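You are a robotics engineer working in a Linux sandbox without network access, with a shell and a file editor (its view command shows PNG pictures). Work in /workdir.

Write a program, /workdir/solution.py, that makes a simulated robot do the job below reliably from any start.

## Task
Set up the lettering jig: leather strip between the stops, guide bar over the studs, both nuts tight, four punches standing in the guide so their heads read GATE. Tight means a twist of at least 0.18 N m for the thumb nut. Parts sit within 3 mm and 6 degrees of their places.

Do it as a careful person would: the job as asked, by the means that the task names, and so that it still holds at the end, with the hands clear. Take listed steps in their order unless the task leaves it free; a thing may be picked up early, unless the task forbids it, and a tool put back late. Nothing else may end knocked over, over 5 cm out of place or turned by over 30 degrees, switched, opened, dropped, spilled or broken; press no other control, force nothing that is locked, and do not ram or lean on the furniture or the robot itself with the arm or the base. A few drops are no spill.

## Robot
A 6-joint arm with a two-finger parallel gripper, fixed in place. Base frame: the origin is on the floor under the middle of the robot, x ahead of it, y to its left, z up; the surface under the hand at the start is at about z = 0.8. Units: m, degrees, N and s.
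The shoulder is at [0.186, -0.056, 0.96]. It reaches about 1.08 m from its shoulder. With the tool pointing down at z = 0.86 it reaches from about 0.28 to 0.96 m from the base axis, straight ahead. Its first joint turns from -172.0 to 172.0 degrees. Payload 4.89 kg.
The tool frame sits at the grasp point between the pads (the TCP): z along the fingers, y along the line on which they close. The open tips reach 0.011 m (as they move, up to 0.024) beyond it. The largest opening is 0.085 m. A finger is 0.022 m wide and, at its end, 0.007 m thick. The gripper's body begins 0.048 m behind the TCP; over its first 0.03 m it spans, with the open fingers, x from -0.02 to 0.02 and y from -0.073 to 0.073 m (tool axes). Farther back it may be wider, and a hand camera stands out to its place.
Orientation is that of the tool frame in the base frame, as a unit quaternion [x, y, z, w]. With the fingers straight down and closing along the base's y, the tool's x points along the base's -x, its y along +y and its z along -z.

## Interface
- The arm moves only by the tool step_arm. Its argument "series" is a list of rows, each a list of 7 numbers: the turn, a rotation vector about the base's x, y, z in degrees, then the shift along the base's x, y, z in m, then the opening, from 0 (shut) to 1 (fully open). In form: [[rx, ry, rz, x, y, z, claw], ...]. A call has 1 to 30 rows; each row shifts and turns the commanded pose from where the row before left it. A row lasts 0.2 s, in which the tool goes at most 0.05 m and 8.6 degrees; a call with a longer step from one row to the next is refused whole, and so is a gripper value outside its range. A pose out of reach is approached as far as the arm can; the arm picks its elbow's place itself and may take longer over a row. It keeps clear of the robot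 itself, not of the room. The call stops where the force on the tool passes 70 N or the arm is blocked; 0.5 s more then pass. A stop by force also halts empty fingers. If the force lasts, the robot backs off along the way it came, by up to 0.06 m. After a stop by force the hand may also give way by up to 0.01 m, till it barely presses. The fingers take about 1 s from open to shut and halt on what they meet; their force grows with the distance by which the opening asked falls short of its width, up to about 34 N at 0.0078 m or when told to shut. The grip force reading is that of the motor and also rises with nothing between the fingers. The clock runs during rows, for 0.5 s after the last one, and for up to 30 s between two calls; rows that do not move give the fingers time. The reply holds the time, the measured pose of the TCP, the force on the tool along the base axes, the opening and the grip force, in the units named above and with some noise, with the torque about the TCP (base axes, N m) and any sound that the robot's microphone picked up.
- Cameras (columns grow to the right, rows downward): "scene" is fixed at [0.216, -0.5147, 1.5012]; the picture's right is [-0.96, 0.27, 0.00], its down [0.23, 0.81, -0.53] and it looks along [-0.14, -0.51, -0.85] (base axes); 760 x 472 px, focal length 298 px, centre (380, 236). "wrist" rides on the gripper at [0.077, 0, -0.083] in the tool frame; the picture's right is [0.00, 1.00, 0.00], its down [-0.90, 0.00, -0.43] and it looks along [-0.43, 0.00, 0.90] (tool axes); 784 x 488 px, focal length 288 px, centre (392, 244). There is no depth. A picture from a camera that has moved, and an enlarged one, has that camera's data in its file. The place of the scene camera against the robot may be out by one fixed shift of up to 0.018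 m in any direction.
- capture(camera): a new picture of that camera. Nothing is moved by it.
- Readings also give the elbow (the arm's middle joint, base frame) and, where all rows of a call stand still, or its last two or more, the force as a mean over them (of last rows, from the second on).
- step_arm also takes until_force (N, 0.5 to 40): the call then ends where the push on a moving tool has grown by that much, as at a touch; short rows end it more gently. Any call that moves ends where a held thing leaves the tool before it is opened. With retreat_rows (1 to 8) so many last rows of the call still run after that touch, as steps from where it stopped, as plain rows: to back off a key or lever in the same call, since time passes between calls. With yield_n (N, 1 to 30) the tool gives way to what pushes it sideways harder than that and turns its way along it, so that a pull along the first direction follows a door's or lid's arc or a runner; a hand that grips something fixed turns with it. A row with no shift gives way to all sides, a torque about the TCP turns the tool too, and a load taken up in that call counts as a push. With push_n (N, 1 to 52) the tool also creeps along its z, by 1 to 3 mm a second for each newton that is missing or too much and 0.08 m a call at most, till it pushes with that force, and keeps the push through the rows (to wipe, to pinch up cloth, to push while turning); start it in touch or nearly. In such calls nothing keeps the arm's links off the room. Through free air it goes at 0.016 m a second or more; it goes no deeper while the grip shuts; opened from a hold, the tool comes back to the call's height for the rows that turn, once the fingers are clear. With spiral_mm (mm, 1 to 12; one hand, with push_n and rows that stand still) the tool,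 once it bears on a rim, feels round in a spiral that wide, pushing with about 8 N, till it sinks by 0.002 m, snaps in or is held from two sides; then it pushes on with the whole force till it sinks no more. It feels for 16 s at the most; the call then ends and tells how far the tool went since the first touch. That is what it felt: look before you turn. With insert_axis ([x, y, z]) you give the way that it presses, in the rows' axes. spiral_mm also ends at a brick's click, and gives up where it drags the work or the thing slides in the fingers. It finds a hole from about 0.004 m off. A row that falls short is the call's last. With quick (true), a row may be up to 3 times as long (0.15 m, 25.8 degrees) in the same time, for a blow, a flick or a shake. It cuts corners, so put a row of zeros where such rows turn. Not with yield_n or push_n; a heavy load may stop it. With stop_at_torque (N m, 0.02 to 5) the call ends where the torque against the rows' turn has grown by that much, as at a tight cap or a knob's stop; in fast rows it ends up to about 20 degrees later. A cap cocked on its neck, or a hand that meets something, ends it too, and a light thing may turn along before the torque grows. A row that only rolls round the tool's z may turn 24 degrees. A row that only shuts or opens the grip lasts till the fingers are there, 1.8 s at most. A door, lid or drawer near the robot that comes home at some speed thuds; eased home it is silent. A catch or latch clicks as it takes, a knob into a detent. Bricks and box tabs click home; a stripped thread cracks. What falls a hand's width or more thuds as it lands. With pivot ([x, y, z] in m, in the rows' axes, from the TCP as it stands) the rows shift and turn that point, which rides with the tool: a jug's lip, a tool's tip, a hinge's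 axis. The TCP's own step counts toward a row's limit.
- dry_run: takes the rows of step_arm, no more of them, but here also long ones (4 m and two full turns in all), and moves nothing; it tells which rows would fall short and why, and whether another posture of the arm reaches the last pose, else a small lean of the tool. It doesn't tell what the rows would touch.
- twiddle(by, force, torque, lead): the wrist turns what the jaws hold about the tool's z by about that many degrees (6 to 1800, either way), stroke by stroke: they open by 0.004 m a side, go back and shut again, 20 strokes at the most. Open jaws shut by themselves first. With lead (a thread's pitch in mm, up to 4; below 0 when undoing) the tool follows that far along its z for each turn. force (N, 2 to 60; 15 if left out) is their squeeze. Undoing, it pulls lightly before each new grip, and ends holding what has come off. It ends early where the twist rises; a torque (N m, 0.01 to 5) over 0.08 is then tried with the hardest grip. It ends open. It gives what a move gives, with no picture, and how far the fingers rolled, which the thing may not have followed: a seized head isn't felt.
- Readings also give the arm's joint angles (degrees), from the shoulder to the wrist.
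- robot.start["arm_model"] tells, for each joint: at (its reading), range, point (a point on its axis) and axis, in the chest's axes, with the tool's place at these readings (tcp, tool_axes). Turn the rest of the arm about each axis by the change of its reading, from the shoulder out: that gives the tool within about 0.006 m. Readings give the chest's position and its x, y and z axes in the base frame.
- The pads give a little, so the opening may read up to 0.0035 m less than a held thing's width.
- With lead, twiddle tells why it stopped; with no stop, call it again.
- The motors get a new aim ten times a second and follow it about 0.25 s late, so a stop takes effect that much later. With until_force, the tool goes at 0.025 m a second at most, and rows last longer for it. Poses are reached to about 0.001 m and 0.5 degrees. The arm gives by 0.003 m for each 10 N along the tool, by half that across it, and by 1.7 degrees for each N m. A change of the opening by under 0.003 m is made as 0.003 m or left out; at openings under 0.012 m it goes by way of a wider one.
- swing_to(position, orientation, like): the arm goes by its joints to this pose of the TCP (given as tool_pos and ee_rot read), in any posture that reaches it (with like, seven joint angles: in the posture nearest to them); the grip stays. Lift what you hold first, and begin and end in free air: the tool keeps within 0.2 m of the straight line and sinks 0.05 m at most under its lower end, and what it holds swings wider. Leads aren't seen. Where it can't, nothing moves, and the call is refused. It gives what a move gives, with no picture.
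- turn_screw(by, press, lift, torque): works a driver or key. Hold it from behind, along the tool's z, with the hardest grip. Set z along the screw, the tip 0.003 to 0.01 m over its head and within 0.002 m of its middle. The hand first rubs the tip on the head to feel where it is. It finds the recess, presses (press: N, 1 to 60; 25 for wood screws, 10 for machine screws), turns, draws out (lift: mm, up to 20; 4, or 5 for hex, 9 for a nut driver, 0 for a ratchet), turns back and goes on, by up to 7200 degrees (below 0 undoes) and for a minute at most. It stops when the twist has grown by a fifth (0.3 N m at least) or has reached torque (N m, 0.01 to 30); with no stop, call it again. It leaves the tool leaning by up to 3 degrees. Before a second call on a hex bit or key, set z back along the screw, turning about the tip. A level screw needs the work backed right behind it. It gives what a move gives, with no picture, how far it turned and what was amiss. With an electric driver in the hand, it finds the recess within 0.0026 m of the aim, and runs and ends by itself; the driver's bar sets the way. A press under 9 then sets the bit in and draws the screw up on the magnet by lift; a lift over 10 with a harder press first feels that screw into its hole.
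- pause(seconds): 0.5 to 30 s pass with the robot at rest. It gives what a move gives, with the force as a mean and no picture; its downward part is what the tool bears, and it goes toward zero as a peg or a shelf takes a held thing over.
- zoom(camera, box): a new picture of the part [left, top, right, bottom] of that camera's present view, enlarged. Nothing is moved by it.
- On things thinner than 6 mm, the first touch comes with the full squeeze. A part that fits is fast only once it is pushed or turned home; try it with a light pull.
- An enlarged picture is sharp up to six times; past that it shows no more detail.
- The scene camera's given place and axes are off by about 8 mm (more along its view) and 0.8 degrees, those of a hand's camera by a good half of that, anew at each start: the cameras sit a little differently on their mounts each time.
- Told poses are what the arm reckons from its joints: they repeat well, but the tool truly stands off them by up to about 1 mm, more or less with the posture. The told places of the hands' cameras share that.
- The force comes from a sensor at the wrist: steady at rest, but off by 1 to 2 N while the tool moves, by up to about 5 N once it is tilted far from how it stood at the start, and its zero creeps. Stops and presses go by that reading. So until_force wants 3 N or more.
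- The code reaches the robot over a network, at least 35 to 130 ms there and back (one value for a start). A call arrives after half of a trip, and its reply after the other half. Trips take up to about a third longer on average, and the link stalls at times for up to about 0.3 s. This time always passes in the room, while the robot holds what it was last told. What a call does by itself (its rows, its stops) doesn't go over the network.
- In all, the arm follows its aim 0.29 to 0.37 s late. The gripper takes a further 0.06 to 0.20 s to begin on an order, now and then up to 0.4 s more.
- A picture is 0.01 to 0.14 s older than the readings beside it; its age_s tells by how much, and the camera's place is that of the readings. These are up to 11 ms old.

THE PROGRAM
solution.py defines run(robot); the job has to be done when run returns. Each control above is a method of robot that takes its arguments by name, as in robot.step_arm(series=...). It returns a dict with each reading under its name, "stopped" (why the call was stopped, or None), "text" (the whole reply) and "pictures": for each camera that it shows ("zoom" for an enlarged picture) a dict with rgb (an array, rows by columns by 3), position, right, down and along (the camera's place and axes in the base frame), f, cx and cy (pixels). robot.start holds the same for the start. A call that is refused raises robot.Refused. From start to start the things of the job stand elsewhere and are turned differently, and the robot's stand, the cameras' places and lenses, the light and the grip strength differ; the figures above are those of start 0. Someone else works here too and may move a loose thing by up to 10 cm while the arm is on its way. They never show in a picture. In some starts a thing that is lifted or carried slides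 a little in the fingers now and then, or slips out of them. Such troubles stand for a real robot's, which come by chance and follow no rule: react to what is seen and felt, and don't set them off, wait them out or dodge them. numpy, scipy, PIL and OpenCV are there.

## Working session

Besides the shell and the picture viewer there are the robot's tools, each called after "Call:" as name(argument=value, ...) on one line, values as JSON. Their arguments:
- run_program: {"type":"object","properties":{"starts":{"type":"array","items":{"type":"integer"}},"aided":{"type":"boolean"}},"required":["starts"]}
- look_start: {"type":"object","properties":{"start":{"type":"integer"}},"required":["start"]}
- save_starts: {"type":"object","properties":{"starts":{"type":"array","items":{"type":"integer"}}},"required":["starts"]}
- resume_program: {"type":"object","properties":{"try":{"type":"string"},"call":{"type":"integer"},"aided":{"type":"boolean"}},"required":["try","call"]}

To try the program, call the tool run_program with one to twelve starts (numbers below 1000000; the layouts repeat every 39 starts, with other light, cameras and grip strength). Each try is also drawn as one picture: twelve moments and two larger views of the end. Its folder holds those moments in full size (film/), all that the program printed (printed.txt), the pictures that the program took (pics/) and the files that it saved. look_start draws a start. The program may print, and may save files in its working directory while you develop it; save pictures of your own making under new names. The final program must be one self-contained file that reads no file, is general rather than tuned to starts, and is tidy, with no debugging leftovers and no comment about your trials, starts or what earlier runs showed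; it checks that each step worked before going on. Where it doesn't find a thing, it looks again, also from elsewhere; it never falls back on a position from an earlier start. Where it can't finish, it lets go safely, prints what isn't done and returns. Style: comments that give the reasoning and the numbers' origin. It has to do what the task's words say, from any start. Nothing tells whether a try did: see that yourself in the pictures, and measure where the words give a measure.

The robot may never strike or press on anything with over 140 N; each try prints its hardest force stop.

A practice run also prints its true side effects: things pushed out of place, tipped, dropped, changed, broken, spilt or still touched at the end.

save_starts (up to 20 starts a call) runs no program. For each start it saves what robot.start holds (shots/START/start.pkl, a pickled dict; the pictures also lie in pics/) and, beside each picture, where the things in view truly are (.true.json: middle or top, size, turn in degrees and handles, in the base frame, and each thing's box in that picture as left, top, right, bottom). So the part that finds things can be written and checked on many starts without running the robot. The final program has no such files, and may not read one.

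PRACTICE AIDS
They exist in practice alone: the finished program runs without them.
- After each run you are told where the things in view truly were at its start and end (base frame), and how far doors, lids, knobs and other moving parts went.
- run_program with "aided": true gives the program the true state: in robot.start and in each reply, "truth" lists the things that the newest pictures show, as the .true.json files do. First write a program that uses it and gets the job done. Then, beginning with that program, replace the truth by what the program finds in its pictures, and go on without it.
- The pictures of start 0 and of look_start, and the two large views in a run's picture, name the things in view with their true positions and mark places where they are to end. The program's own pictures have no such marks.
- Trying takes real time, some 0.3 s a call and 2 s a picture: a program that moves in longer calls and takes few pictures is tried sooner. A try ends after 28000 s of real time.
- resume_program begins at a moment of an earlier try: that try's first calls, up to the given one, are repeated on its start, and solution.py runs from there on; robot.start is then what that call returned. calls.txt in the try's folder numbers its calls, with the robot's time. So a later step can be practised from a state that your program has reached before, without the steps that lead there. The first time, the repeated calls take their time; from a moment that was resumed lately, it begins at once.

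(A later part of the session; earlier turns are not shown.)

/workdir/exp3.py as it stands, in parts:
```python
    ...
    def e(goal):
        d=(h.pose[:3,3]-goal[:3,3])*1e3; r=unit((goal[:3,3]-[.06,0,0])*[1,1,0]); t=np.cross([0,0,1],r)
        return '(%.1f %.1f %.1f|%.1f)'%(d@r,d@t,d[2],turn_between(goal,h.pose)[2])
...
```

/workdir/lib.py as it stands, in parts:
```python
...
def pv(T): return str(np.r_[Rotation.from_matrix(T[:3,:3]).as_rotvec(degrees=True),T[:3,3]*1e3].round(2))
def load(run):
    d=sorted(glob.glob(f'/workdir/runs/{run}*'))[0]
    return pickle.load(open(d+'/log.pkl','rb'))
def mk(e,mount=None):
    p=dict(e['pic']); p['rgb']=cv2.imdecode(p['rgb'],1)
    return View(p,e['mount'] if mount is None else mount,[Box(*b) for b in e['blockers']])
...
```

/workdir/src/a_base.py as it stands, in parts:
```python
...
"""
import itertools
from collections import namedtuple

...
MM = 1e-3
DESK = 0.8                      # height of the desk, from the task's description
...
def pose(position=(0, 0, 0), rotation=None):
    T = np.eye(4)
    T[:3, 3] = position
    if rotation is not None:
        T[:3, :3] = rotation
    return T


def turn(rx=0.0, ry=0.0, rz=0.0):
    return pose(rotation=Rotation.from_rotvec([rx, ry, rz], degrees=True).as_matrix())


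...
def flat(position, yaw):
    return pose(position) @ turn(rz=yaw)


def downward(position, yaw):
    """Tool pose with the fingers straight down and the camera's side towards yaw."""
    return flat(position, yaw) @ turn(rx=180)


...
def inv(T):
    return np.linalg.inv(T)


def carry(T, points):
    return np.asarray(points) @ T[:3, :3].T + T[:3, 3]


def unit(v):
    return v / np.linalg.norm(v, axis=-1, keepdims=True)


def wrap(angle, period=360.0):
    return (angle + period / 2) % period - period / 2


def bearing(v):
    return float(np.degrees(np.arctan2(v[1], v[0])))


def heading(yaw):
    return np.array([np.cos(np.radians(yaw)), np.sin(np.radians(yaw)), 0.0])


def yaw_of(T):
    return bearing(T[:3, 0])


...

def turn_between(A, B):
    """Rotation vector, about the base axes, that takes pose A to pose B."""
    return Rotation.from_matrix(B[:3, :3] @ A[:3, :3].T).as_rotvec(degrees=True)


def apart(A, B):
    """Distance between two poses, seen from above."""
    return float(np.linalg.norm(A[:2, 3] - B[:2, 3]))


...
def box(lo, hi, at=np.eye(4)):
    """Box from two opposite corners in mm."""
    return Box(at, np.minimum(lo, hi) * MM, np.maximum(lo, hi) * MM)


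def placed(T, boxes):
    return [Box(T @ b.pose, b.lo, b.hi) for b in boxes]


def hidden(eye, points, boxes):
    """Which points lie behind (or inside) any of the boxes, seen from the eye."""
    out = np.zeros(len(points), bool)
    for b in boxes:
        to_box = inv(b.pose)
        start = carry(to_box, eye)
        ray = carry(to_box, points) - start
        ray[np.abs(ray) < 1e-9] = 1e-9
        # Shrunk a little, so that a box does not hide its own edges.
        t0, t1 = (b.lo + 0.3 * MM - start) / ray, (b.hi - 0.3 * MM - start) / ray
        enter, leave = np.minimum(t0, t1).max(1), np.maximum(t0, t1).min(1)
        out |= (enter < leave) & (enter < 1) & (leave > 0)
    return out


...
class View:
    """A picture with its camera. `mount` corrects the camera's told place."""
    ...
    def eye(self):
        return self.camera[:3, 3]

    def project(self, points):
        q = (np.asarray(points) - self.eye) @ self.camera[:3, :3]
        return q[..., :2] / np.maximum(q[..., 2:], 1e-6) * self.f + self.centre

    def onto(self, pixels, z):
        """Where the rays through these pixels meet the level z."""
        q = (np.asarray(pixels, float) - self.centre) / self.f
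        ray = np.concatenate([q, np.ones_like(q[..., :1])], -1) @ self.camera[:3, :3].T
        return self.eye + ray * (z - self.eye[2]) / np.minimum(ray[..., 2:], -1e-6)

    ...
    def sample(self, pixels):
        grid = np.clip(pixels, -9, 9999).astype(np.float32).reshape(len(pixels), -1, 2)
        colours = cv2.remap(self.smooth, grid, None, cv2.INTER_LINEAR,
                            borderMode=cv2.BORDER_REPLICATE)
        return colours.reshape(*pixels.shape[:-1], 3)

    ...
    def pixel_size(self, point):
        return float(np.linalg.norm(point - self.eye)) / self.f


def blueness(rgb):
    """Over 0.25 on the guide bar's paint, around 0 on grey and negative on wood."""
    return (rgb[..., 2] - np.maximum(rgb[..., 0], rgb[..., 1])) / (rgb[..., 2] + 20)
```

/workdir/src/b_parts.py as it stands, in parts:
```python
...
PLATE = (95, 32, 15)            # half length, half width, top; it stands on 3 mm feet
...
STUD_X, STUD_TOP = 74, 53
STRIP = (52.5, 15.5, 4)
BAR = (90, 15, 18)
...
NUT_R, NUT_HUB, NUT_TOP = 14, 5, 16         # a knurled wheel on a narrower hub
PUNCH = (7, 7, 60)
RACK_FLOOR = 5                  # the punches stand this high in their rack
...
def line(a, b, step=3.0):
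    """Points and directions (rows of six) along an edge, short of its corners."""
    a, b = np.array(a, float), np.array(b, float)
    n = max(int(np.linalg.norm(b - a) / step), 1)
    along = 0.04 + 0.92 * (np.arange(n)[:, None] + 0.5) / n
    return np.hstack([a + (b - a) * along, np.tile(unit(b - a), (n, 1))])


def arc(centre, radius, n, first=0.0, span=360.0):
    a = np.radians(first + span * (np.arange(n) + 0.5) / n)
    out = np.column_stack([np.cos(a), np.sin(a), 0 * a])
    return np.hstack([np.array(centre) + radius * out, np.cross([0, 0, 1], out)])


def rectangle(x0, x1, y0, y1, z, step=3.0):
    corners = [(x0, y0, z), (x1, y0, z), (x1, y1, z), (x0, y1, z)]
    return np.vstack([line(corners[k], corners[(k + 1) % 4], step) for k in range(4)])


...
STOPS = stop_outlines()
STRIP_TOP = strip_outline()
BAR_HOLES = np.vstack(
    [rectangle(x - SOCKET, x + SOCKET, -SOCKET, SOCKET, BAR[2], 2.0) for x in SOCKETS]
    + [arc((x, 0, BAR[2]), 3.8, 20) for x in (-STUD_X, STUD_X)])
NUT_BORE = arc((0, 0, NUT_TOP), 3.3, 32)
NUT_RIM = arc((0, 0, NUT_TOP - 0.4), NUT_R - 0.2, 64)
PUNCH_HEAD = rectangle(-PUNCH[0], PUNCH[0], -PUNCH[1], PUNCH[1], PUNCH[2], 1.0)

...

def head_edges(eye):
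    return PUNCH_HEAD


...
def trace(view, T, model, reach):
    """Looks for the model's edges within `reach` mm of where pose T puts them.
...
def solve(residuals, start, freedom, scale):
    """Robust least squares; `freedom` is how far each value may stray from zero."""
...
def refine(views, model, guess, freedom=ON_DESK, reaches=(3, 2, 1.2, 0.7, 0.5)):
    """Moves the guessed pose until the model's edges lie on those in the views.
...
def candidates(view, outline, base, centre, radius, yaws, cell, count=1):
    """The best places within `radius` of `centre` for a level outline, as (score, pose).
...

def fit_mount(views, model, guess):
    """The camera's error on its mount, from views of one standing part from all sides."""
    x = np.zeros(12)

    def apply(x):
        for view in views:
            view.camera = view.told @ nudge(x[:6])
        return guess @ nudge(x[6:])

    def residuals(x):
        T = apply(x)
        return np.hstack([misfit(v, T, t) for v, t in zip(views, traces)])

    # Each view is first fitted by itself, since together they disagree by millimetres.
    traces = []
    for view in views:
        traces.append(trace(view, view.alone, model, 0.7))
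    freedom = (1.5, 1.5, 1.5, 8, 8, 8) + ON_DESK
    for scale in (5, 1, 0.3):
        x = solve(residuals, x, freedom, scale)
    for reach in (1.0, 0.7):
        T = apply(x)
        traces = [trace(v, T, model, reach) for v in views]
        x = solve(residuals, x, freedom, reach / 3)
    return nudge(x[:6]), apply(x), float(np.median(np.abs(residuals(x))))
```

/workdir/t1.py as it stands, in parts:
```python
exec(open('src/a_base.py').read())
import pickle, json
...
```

View /workdir/v/a.png

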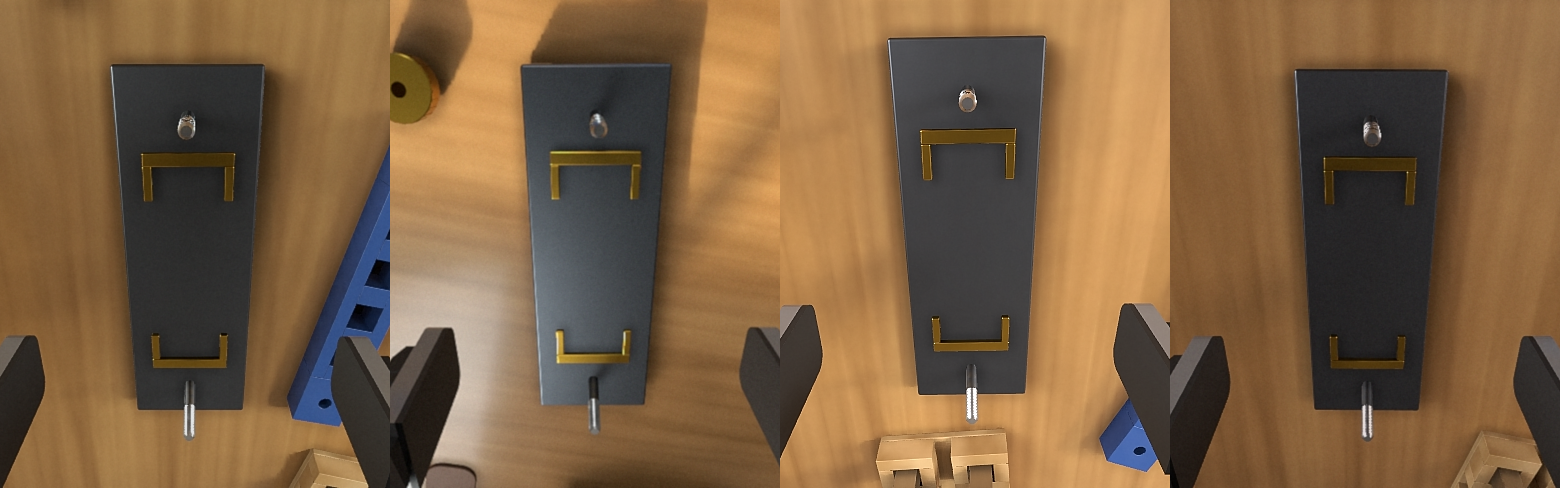

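```bash
cd /workdir && python3 - <<'E'
import re
a=open('src/a_base.py').read()
a=a.replace("import itertools\n","import copy\nimport itertools\n")
a=a.replace('''def yaw_of(T):''','''def about(pivot, rotation):
    """The motion that turns things about this point."""
    return pose(pivot) @ rotation @ pose(-np.asarray(pivot))


def yaw_of(T):''')
a=a.replace('''def turn_between(A, B):''','''def aligned(T, yaw, period):
    """The same pose of a symmetric part, told with its x as near to `yaw` as can be."""
    off = yaw - yaw_of(T)
    return T @ turn(rz=period * round(off / period) if period else off)


def turn_between(A, B):''')
a=a.replace('''def hidden(eye, points, boxes):''','''def corners(boxes, margin=0.0):
    return np.vstack([carry(b.pose, list(itertools.product(*zip(b.lo - margin, b.hi + margin))))
                      for b in boxes])


def filled(boxes, step=0.004):
    """Points all through the boxes."""
    grids = [np.meshgrid(*(np.linspace(lo, hi, int((hi - lo) / step) + 2)
                           for lo, hi in zip(b.lo, b.hi))) for b in boxes]
    return np.vstack([carry(b.pose, np.reshape(g, (3, -1)).T) for b, g in zip(boxes, grids)])


def clearance(points, boxes):
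    """Least distance from the points to the boxes; negative inside one."""
    least = 1.0
    for b in boxes:
        local = carry(inv(b.pose), points)
        out = np.maximum(b.lo - local, local - b.hi)
        gaps = np.linalg.norm(np.maximum(out, 0), axis=1) + np.minimum(out.max(1), 0)
        least = min(least, gaps.min())
    return least


def hidden(eye, points, boxes):''')
a=a.replace('''    def project(self, points):''','''    def behind(self, boxes):
        """The same view, knowing that these boxes hide things too."""
        view = copy.copy(self)
        view.blockers = self.blockers + list(boxes)
        return view

    def project(self, points):''')
open('src/a_base.py','w').write(a)

b=open('src/b_parts.py').read()
b=b.replace("PUNCH_HEAD = rectangle(-PUNCH[0], PUNCH[0], -PUNCH[1], PUNCH[1], PUNCH[2], 1.0)","LABEL = rectangle(-6.55, 6.55, -6.55, 6.55, PUNCH[2], 1.0)     # white, on the punch's head")
b=b.replace('''def head_edges(eye):
    return PUNCH_HEAD''','''def label_edges(eye):
    return LABEL''')
b=b.replace('''def fit_mount(views, model, guess):
    """The camera's error on its mount, from views of one standing part from all sides."""
    x = np.zeros(12)
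''','''def fit_mount(views, model, singles):
    """The camera's error on its mount, from views of one standing part from all sides.

    `singles` holds the part's pose as each view alone has it. Gives the error, the part's
    pose and the median misfit (mm).
    """
    x, guess = np.zeros(12), flat((*singles[0][:2, 3], DESK), yaw_of(singles[0]))
''')
b=b.replace('''    # Each view is first fitted by itself, since together they disagree by millimetres.
    traces = []
    for view in views:
        traces.append(trace(view, view.alone, model, 0.7))
''','''    traces = [trace(view, single, model, 0.7) for view, single in zip(views, singles)]
''')
open('src/b_parts.py','w').write(b)
E
cat > src/c_find.py <<'E'


# ---------------------------------------------------------------- recognising parts

def is_grey(rgb):
    return np.ptp(rgb) < 0.25 * rgb.max() + 5


def is_blue(rgb):
    return blueness(rgb) > 0.1


def is_tan(rgb):
    """Leather: unlike the red fob, its green stands well over its blue."""
    red, green, blue = rgb
    return red - blue > 15 and 0 <= red - green < 3.2 * (green - blue)


def is_warm(rgb):
    """Brass and steel mirror the room, so they may be anything but blue."""
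    return blueness(rgb) < 0.08


def is_pale(rgb):
    return np.ptp(rgb) < 0.35 * rgb.max() and rgb.max() > 60


class Shape:
    """A part in one way of lying.

    outline: its level top edges; edges: all edges that an eye sees; boxes: its bulk;
    face, hue: where to read its colour, and the test for that; period: the turn after
    which it looks the same (0: round); levels: likely heights of its underside over the
    desk (mm); sway: how far it may be expected to tilt about its x and y (degrees).
    """

    def __init__(self, outline, edges, boxes, face, hue, period, levels, sway):
        self.outline, self.edges, self.boxes = outline, edges, boxes
        self.face, self.hue = face[:, :3] * MM, hue
        self.period, self.levels = period, DESK + np.array(levels) * MM
        self.freedom = (*sway, 5, 10, 10, 8)
        self.top = np.array([0, 0, outline[:, 2].mean() * MM])
        self.radius = np.linalg.norm(outline[:, :2], axis=1).max() * MM

    def yaws(self, cell, around=None):
        """Turns to try, so close that no edge moves by more than about a cell."""
        if not self.period:
            return [0.0 if around is None else around]
        step = min(np.degrees(1.3 * cell / self.radius), 6.0)
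        if around is None:
            return np.arange(0, self.period, step)
        return around + step * np.arange(-int(9 / step), int(9 / step) + 1)


def block(half_x, half_y, top, foot=0):
    return box((-half_x, -half_y, foot), (half_x, half_y, top))


JIG = Shape(np.vstack([rectangle(-PLATE[0], PLATE[0], -PLATE[1], PLATE[1], PLATE[2]), STOPS]),
            jig_edges,
            [block(*PLATE)] + [box((x - 3, -3, 0), (x + 3, 3, STUD_TOP)) for x in (-STUD_X, STUD_X)],
            rectangle(-85, 85, -27, 27, PLATE[2]), is_grey, 180, [0], (0, 0))
FLAT_STRIP = Shape(STRIP_TOP, strip_edges, [block(*STRIP)],
                   rectangle(-42, 42, -8, 8, STRIP[2]), is_tan, 180, [10, 0, 18], (10, 5))
UPRIGHT_BAR = Shape(np.vstack([rectangle(-BAR[0], BAR[0], -BAR[1], BAR[1], BAR[2]), BAR_HOLES]),
                    bar_edges, [block(*BAR)],
                    rectangle(-85, 85, -11, 11, BAR[2]), is_blue, 180, [0, 10, 19, 35], (5, 5))
UPRIGHT_NUT = Shape(np.vstack([NUT_BORE, NUT_RIM]), nut_edges,
                    [block(NUT_R, NUT_R * 0.42, NUT_TOP)._replace(pose=turn(rz=a))
                     for a in (0, 45, 90, 135)],
                    arc((0, 0, NUT_TOP), 9, 12), is_warm, 0, [0], (2, 2))
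STANDING_PUNCH = Shape(LABEL, label_edges, [block(*PUNCH)],
                       rectangle(-5.7, 5.7, -5.7, 5.7, PUNCH[2], 2), is_pale, 90,
                       [RACK_FLOOR], (0, 0))

WORD = "GATE"
NUTS = ("first nut", "second nut")
# The ways in which each part may be found, the one that it is used in first.
SHAPES = {"jig": [JIG], "strip": [FLAT_STRIP], "bar": [UPRIGHT_BAR],
          **{name: [UPRIGHT_NUT] for name in NUTS},
          **{letter: [STANDING_PUNCH] for letter in WORD}}

Seen = namedtuple("Seen", "shape pose")


def bulk(seen):
    return placed(seen.pose, seen.shape.boxes)


def top_of(seen):
    return carry(seen.pose, seen.shape.top)


def guesses(view, shape, point, radius, cell, levels, yaw=None, count=1):
    """Places near the line of sight to `point` where outline and colour suit the shape."""
    found = []
    for level in levels:
        centre = view.onto(view.project(point), level + shape.top[2])
        found += candidates(view, shape.outline, level, centre, radius,
                            shape.yaws(cell, yaw), cell, count)
    kept = []
    for score, T in sorted(found, key=lambda guess: -guess[0]):
        colours = view.colours(carry(T, shape.face))
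        # Of the same thing, guessed at several levels, the best guess is enough.
        pixel = view.project(carry(T, shape.top))
        again = any(np.linalg.norm(view.project(carry(K, shape.top)) - pixel)
                    * view.pixel_size(T[:3, 3]) < 0.5 * shape.radius for _, K in kept)
        if len(colours) > 3 and shape.hue(np.median(colours, 0)) and not again:
            kept.append((score, T))
    return kept


def crossing(eyes, points):
    """The point nearest to the lines from the eyes through the points."""
    across = [np.eye(3) - np.outer(d, d) for d in unit(np.array(points) - eyes)]
    return np.linalg.solve(sum(across), sum(a @ eye for a, eye in zip(across, eyes)))


def measure(views, near, radius=0.02):
    """A part's pose from one or two views, given roughly where it is; None if it is not there."""
    shape, yaw = near.shape, yaw_of(near.pose)
    found = [guesses(view, shape, top_of(near), radius, min(shape.radius / 16, 0.001),
                     [near.pose[2, 3]], yaw) for view in views]
    if not all(found):
        return None
    tops = [carry(f[0][1], shape.top) for f in found]
    top = crossing([v.eye for v in views], tops) if len(views) > 1 else tops[0]
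    guess = flat(top - shape.top, np.mean([wrap(yaw_of(f[0][1]) - yaw) for f in found]) + yaw)
    fit = refine(views, shape.edges, guess, shape.freedom)
    # Parts that are there reach 0.8 to 1; chance edges in wood grain and print under 0.6.
    return Seen(shape, fit.pose) if fit.support > 0.66 else None


def blue_spots(view):
    """Middles of the blue patches that have about the guide bar's size, the bluest first."""
    blue = blueness(view.smooth)
    mask = cv2.morphologyEx((blue > 0.2).astype(np.uint8), cv2.MORPH_CLOSE, np.ones((3, 3)))
    count, labels = cv2.connectedComponents(mask)
    spots = []
    for k in range(1, count):
        points = view.onto(np.argwhere(labels == k)[:, ::-1], DESK + 0.012)
        centre, sides, _ = cv2.minAreaRect(points[:, :2].astype(np.float32))
        # Seen at a slant, its 18 mm of height add to its width.
        if 0.12 < max(sides) < 0.23 and 0.02 < min(sides) < 0.08 and 0.3 < np.hypot(*centre) < 1.1:
            spots.append((-np.median(blue[labels == k]), *centre))
    return [np.array([x, y, DESK]) for _, x, y in sorted(spots)]


# ---------------------------------------------------------------- reading letters

# Middle lines of the letters' strokes, mm from the label's middle.
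STROKES = {
    "G": [[(3.5, 2.9), (1.8, 4.1), (-0.5, 4.2), (-2.7, 3.1), (-3.9, 1), (-3.9, -1), (-2.7, -3.1),
           (-0.5, -4.2), (1.8, -4.1), (3.7, -3.2), (3.7, -0.7), (0.9, -0.7)]],
    "A": [[(-3.9, -4.4), (0, 4.4), (3.9, -4.4)], [(-2.6, -2), (2.6, -2)]],
    "T": [[(-3.6, 4.2), (3.6, 4.2)], [(0, 4.2), (0, -4.4)]],
    "E": [[(3.3, 4.2), (-2.7, 4.2), (-2.7, -4.2), (3.3, -4.2)], [(-2.7, 0.2), (3.0, 0.2)]],
}
LABEL_STEPS = np.linspace(-5.75, 5.75, 47)      # four to the millimetre


def standardised(image):
    image = cv2.GaussianBlur(image.astype(np.float32), (0, 0), 1.5)
    return (image - image.mean()) / (image.std() + 1e-6)


def glyph(letter):
    image = np.full((len(LABEL_STEPS),) * 2, 255, np.uint8)
    for stroke in STROKES[letter]:
        points = np.rint((np.array(stroke) - LABEL_STEPS[0]) * 4).astype(np.int32)
        cv2.polylines(image, [points], False, 0, 6)
    return standardised(image)


def read_letter(view, T):
    """The letter on the head of a punch at pose T (None if there is none), and that pose
    turned so that its x runs along the letter's line."""
    x, y = np.meshgrid(LABEL_STEPS, LABEL_STEPS)
    label = np.dstack([x, y, np.full_like(x, PUNCH[2])]) * MM
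    scores = []
    for spin in (0, 90, 180, 270):
        image = standardised(view.sample(view.project(carry(T @ turn(rz=spin), label))).mean(2))
        scores += [((image * glyph(letter)).mean(), letter, spin) for letter in WORD]
    score, letter, spin = max(scores)
    # The right letter correlates by 0.8 and more, a wrong one by under 0.6.
    return (letter if score > 0.65 else None), T @ turn(rz=spin)
E
cat > src/d_hand.py <<'E'


# ---------------------------------------------------------------- the hand

MAX_OPENING = 0.085
# The arm's build, from robot.start["arm_model"]: where its first axis meets the shoulder's
# level, how far the wrist stands to the side of that, upper arm plus forearm, the link
# between the two first wrist joints, and the way from there to the TCP.
SHOULDER = np.array([0.06, 0.0, 0.96])
SIDEWAYS, ARM, WRIST_LINK, TOOL = 0.134, 0.817, 0.1, 0.242
SPARE_REACH = 0.008             # keeps the elbow bent by some 16 degrees


class Trouble(Exception):
    """A step did not work; the message says what was seen or felt."""


Posture = namedtuple("Posture", "first last spare")


def posture(T):
    """The first and the last joint's angle at tool pose T, and the reach to spare.

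    The last joint reads 0 with the camera towards the robot; its range ends at 175.
    """
    wrist = carry(T, [0, 0, -TOOL]) - SHOULDER
    first = bearing(wrist) - np.degrees(np.arcsin(min(SIDEWAYS / np.hypot(*wrist[:2]), 1)))
    side = heading(first + 90)
    link = unit(np.cross(T[:3, 2], side))
    last = np.degrees(np.arctan2(link @ T[:3, 1], -link @ T[:3, 0]))
    return Posture(first, last, ARM - np.linalg.norm(wrist - SIDEWAYS * side - WRIST_LINK * link))


def yaw_for(point, last=0.0):
    """The yaw of the downward tool over this point at which the last joint reads `last`."""
    return posture(downward(point, 0)).first + 180 - last


def reachable(T, pivot):
    """Pose T, leant outwards about the pivot as far as the arm needs to reach it."""
    side = heading(bearing(pivot - SHOULDER) + 90)
    for lean in range(0, 40, 2):
        leant = about(pivot, turn(*(-lean * side))) @ T
        if posture(leant).spare > SPARE_REACH:
            break
    return leant


def tip_reach(opening):
    """How far the fingertips stand beyond the TCP: they swing on 57 mm links."""
    return np.sqrt(0.0571 ** 2 - (opening / 2 - 0.0049) ** 2) - 0.0321


def finger_boxes(opening):
    """The fingers and their links in the tool frame, a little generously."""
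    w, tip = opening / 2 / MM, tip_reach(opening) / MM
    boxes = []
    for s in (1, -1):
        boxes += [box((-12, s * (w - 0.6), tip + 0.6), (12, s * (w + 8.5), tip - 39)),
                  box((-15, s * (w + 4), tip - 16), (15, s * (w + 15), tip - 45)),
                  box((-20, s * (w + 1), tip - 35), (20, s * (w + 30), tip - 70))]
    return boxes


def hand_boxes(opening):
    """The same with the gripper's body and the camera's housing."""
    return finger_boxes(opening) + [box((-38, -65, -48), (38, 65, -100)),
                                    box((52, -25, -68), (104, 25, -120))]


class Hand:
    """The arm, its gripper and its camera."""

    def __init__(self, robot):
        self.robot = robot
        self.note(robot.start)
        self.aim = self.pose                # the commanded pose
        self.grip = 1.0                     # the commanded opening, 0 to 1
        self.mount = np.eye(4)              # the camera's error on its mount
        self.wide = View(robot.start["pictures"]["wrist"])
        self.camera = inv(self.pose) @ self.wide.told

    def note(self, reply):
        self.pose = pose(reply["tool_pos"], Rotation.from_quat(reply["ee_rot"]).as_matrix())
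        self.opening = reply["grip_width"]
        self.stopped = reply["stopped"] or ""

    def step(self, rows, **options):
        self.note(self.robot.step_arm(series=[[*map(float, r), self.grip] for r in rows],
                                      **options))
        if self.stopped or "push_n" in options:
            self.aim = self.pose
        if "held thing left" in self.stopped:
            raise Trouble("it slipped out of the fingers")

    def rows_to(self, goal, stride):
        """Rows along the straight way, turning the way that the wrist's range allows."""
        start, end = posture(self.aim), posture(goal)
        spin = wrap(end.first - start.first) - (end.last - start.last)
        lean = turn_between(self.aim, turn(rz=-spin) @ goal)
        way = goal[:3, 3] - self.aim[:3, 3]
        # A row may turn by 8.6 degrees.
        n = int(np.ceil(max(np.linalg.norm(way) / stride,
                            (abs(spin) + np.linalg.norm(lean)) / 8.4, 0.5)))
        turns = [turn(rz=spin * k / n) @ turn(*(lean * k / n)) for k in range(n + 1)]
        return [[*turn_between(a, b), *(way / n)] for a, b in zip(turns, turns[1:])]

    def go(self, goal, stride, rest, **options):
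        """Gives whether the hand got to the goal without a stop."""
        rows = self.rows_to(goal, stride) + [np.zeros(6)] * rest
        for k in range(0, len(rows), 30):
            self.step(rows[k:k + 30], **options)
            if self.stopped:
                return False
        self.aim = goal
        return True

    def move(self, goal):
        """A move through free air; the still row lets the arm catch up with its aim."""
        if not self.go(goal, 0.035, 1):
            raise Trouble(f"the arm was stopped ({self.stopped})")

    def feel(self, goal, force=4.0, stride=0.005):
        """A slow move that ends at a touch; gives whether there was one."""
        return not self.go(goal, stride, 0, until_force=force)

    def settle(self, goal):
        """The joints stick and slip by up to a millimetre, differently at each move: so
        the rest of the way is asked for again until the tool stands within 0.3 mm."""
        for _ in range(8):
            if apart(self.pose, goal) < 0.3 * MM and abs(turn_between(self.pose, goal)[2]) < 0.3:
                return
            self.aim = self.pose
            self.move(goal)

    def set_opening(self, opening):
        grip = float(np.clip(opening / MAX_OPENING, 0, 1))
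        if grip != self.grip:
            self.grip = grip
            self.step([np.zeros(6)])

    def twiddle(self, by, torque, pitch):
        """Turns a nut; gives whether the twist rose to `torque`, and the degrees rolled."""
        reply = self.robot.twiddle(by=float(by), force=15, torque=torque, lead=pitch)
        self.note(reply)
        self.aim, self.grip = self.pose, min(self.opening / MAX_OPENING, 1.0)
        return "torque asked for" in self.stopped, reply["fingers rolled"]

    def viewpoint(self, target, yaw, distance):
        """Tool pose from which the camera, on the side towards yaw, looks at the target."""
        in_tool = carry(self.camera, [0, 0, distance])
        return reachable(downward(target, yaw) @ pose(-in_tool), target)

    def look(self, points=None):
        """A wrist picture, enlarged as far as it still shows these points."""
        if points is None:
            picture = self.robot.capture(camera="wrist")["pictures"]["wrist"]
        else:
            self.wide.camera = self.pose @ self.camera @ self.mount
            size = self.wide.size
            pixels = np.clip(self.wide.project(points), 0, size)
            # Enlarging more than six times shows no more detail.
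            share = np.clip((np.ptp(pixels, axis=0) / size).max(), 1 / 6, 0.99)
            corner = np.clip((pixels.min(0) + pixels.max(0) - share * size) / 2,
                             0, (1 - share) * size)
            frame = [float(v) for v in (*corner, *(corner + share * size))]
            picture = self.robot.zoom(camera="wrist", box=frame)["pictures"]["zoom"]
        return View(picture, self.mount, placed(self.pose, finger_boxes(self.opening)))
E
cat > t10.py <<'E'
from lib import *
import time
T=pose([-0.1349, -0.764, 1.0764],Rotation.from_quat([0,1,0,-.001]).as_matrix()); print(posture(T))
for s in (4,9,10,12,15,28):
    L,th=load(f'007_start{s}'); m=pickle.load(open(f'v/mount{s}.pkl','rb'))
    get=lambda n:[t for t in th if t['name']==n]
    P=lambda t: flat((*t['centre'][:2],t['foot_top_z'][0]),t['yaw'])
    v=mk(L[0],m); c=np.array(get('lettering jig')[0]['centre']); print('---',s)
    for n,sh in [('lettering jig',JIG),('guide bar',UPRIGHT_BAR),('leather strip',FLAT_STRIP),('thumb nut',UPRIGHT_NUT),('letter punch',STANDING_PUNCH)]:
        t0=time.time(); C=guesses(v,sh,c,.35,.002 if sh.radius>.03 else .0012,sh.levels,count=30); line=f'{n[-5:]} {time.time()-t0:.1f}s'
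        for sc,T in C[:6]:
            d=min(np.linalg.norm(T[:2,3]-t['centre'][:2]) for t in get(n))
            line+=f' | {"OK" if d<.012 else "--"} {sc:.2f} z{T[2,3]*1e3-800:.0f}'
        print(line)
    v=mk([e for e in L if e['tag']=='rack'][0],m)
    for t in get('letter punch'):
        r=measure([v],Seen(STANDING_PUNCH,P(t)),.006)
        if r is None: print('none'); continue
        x, y = np.meshgrid(LABEL_STEPS, LABEL_STEPS); label = np.dstack([x, y, np.full_like(x, PUNCH[2])]) * MM; sc=[]
        for spin in (0, 90, 180, 270):
            image = standardised(v.sample(v.project(carry(r.pose @ turn(rz=spin), label))).mean(2))
            sc += [(round(float((image * glyph(letter)).mean()),2), letter, spin) for letter in WORD]
        print('  ',sorted(sc)[::-1][:2],pv(inv(P(t))@r.pose))
E
python3 t10.py
```

```text
Posture(first=np.float64(-114.06349826766841), last=np.float64(-114.06354093163156), spare=np.float64(0.05113184638768886))
--- 4
g jig 2.1s | OK 0.86 z0 | -- 0.28 z0 | -- 0.27 z0 | -- 0.27 z0 | -- 0.26 z0 | -- 0.26 z0
e bar 8.5s | OK 0.90 z0 | -- 0.45 z35 | -- 0.44 z35
strip 4.5s | OK 0.72 z0 | -- 0.53 z18 | -- 0.52 z0 | -- 0.51 z18 | -- 0.51 z0 | -- 0.50 z0
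b nut 0.2s | OK 0.91 z0 | OK 0.76 z0 | -- 0.42 z0 | -- 0.39 z0 | -- 0.38 z0 | -- 0.38 z0
punch 0.6s | OK 0.88 z5 | OK 0.87 z5 | OK 0.85 z5 | OK 0.84 z5 | -- 0.60 z5 | -- 0.52 z5
   [(0.95, 'G', 0), (0.67, 'G', 270)] [ 0.    0.    0.09 -0.55  1.83 -3.13]
   [(0.95, 'A', 0), (0.51, 'A', 270)] [ 0.    0.    0.13 -0.57  0.59 -1.48]
   [(0.95, 'T', 0), (0.55, 'T', 180)] [ 0.    0.    0.15 -1.96  1.72 -4.23]
   [(0.89, 'E', 0), (0.53, 'E', 180)] [ 0.    0.    0.18 -2.81  0.18 -4.98]
--- 9
g jig 2.1s | OK 0.84 z0 | -- 0.29 z0 | -- 0.28 z0 | -- 0.28 z0 | -- 0.27 z0 | -- 0.24 z0
e bar 7.1s | OK 0.89 z0 | -- 0.47 z35 | -- 0.43 z35
strip 4.4s | OK 0.80 z0 | -- 0.78 z10 | -- 0.63 z18 | -- 0.60 z18 | -- 0.52 z18 | -- 0.50 z0
b nut 0.1s | OK 0.76 z0 | OK 0.57 z0 | -- 0.40 z0 | -- 0.38 z0 | -- 0.37 z0 | -- 0.36 z0
punch 0.6s | OK 0.83 z5 | OK 0.79 z5 | OK 0.76 z5 | OK 0.59 z5 | -- 0.41 z5 | -- 0.40 z5
   [(0.95, 'G', 0), (0.68, 'G', 90)] [ 0.    0.   -0.56 -1.08  1.96 -3.75]
   [(0.92, 'A', 0), (0.49, 'A', 270)] [ 0.    0.   -0.45 -0.64  0.62 -3.84]
   [(0.97, 'T', 0), (0.56, 'T', 180)] [ 0.    0.   -0.24 -2.26  1.39 -3.4 ]
   [(0.9, 'E', 0), (0.55, 'E', 180)] [ 0.    0.   -0.44 -2.2   1.07 -3.52]
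--- 10
g jig 2.2s | OK 0.85 z0 | -- 0.32 z0 | -- 0.29 z0 | -- 0.29 z0 | -- 0.28 z0 | -- 0.27 z0
e bar 7.1s | OK 0.91 z0 | -- 0.47 z35 | -- 0.44 z35
strip 4.0s | OK 0.81 z0 | -- 0.57 z0 | -- 0.57 z18 | -- 0.51 z0 | -- 0.49 z0 | -- 0.49 z0
b nut 0.1s | OK 0.94 z0 | OK 0.82 z0 | -- 0.38 z0 | -- 0.38 z0 | -- 0.37 z0 | -- 0.36 z0
punch 0.6s | OK 0.83 z5 | OK 0.82 z5 | OK 0.82 z5 | OK 0.78 z5 | -- 0.52 z5 | -- 0.43 z5
   [(0.94, 'G', 0), (0.67, 'G', 180)] [ 0.    0.   -0.19 -0.62  2.62 -4.77]
   [(0.91, 'A', 0), (0.49, 'A', 90)] [ 0.    0.   -0.03 -1.26  0.32 -5.21]
   [(0.95, 'T', 0), (0.55, 'T', 180)] [ 0.    0.    0.09 -2.78  2.13 -4.95]
   [(0.89, 'E', 0), (0.54, 'E', 180)] [ 0.    0.   -0.18 -2.61  0.97 -4.98]
--- 12
g jig 1.5s | OK 0.74 z0 | -- 0.36 z0 | -- 0.34 z0 | -- 0.33 z0 | -- 0.33 z0 | -- 0.32 z0
e bar 5.8s | OK 0.89 z0 | -- 0.45 z35 | -- 0.45 z35
strip 4.2s | OK 0.76 z0 | -- 0.61 z0 | -- 0.59 z0 | -- 0.53 z0 | -- 0.51 z0 | -- 0.50 z18
b nut 0.1s | OK 0.94 z0 | OK 0.81 z0 | -- 0.43 z0 | -- 0.40 z0 | -- 0.39 z0 | -- 0.38 z0
punch 0.6s | OK 0.81 z5 | OK 0.80 z5 | OK 0.79 z5 | OK 0.63 z5 | -- 0.42 z5 | -- 0.41 z5
   [(0.88, 'G', 0), (0.65, 'G', 90)] [ 0.    0.   -0.22  0.03  0.47 -0.16]
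   [(0.92, 'A', 0), (0.49, 'A', 270)] [ 0.    0.   -0.19 -0.88  0.9  -3.58]
   [(0.88, 'T', 0), (0.49, 'T', 180)] [ 0.    0.   -0.01  0.52 -0.1   0.93]
   [(0.9, 'E', 0), (0.54, 'E', 180)] [ 0.    0.    0.03 -2.16  0.9  -3.65]
--- 15
g jig 1.8s | OK 0.88 z0 | -- 0.37 z0 | -- 0.34 z0 | -- 0.30 z0
e bar 6.0s | OK 0.92 z0 | -- 0.47 z35 | -- 0.45 z35
strip 4.3s | -- 0.65 z18 | OK 0.58 z0 | -- 0.52 z18 | -- 0.52 z0 | -- 0.50 z0 | -- 0.49 z0
b nut 0.1s | OK 0.94 z0 | OK 0.89 z0 | -- 0.40 z0 | -- 0.40 z0 | -- 0.39 z0 | -- 0.38 z0
punch 0.5s | OK 0.88 z5 | OK 0.83 z5 | OK 0.79 z5 | OK 0.79 z5 | -- 0.52 z5 | -- 0.48 z5
   [(0.7, 'G', 0), (0.57, 'G', 90)] [ 0.    0.   -0.39  0.06 -1.53  2.78]
   [(0.83, 'A', 0), (0.46, 'A', 270)] [ 0.    0.   -0.15 -0.28 -0.31  0.83]
   [(0.88, 'T', 0), (0.47, 'T', 180)] [ 0.    0.   -0.27  0.23  0.63  1.04]
   [(0.87, 'E', 0), (0.52, 'E', 180)] [ 0.    0.   -0.37 -2.97  2.07 -6.1 ]
--- 28
g jig 1.6s | OK 0.83 z0 | -- 0.29 z0 | -- 0.27 z0
e bar 6.3s | OK 0.90 z0 | -- 0.47 z35 | -- 0.46 z35 | -- 0.32 z19
strip 4.0s | OK 0.81 z10 | -- 0.48 z0 | -- 0.47 z18 | -- 0.46 z0 | -- 0.46 z10 | -- 0.46 z0
b nut 0.1s | OK 0.94 z0 | OK 0.82 z0 | -- 0.42 z0 | -- 0.41 z0 | -- 0.40 z0 | -- 0.38 z0
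punch 0.5s | OK 0.84 z5 | OK 0.82 z5 | OK 0.82 z5 | OK 0.75 z5 | -- 0.46 z5 | -- 0.45 z5
   [(0.94, 'G', 0), (0.67, 'G', 180)] [ 0.    0.   -0.17 -1.75  2.25 -4.27]
   [(0.94, 'A', 0), (0.5, 'A', 270)] [ 0.    0.    0.03 -0.8   0.79 -2.47]
   [(0.95, 'T', 0), (0.55, 'T', 180)] [ 0.    0.   -0.4  -3.59  1.99 -4.88]
   [(0.88, 'E', 0), (0.53, 'E', 180)] [ 0.    0.   -0.5  -3.48  0.32 -5.31]
```

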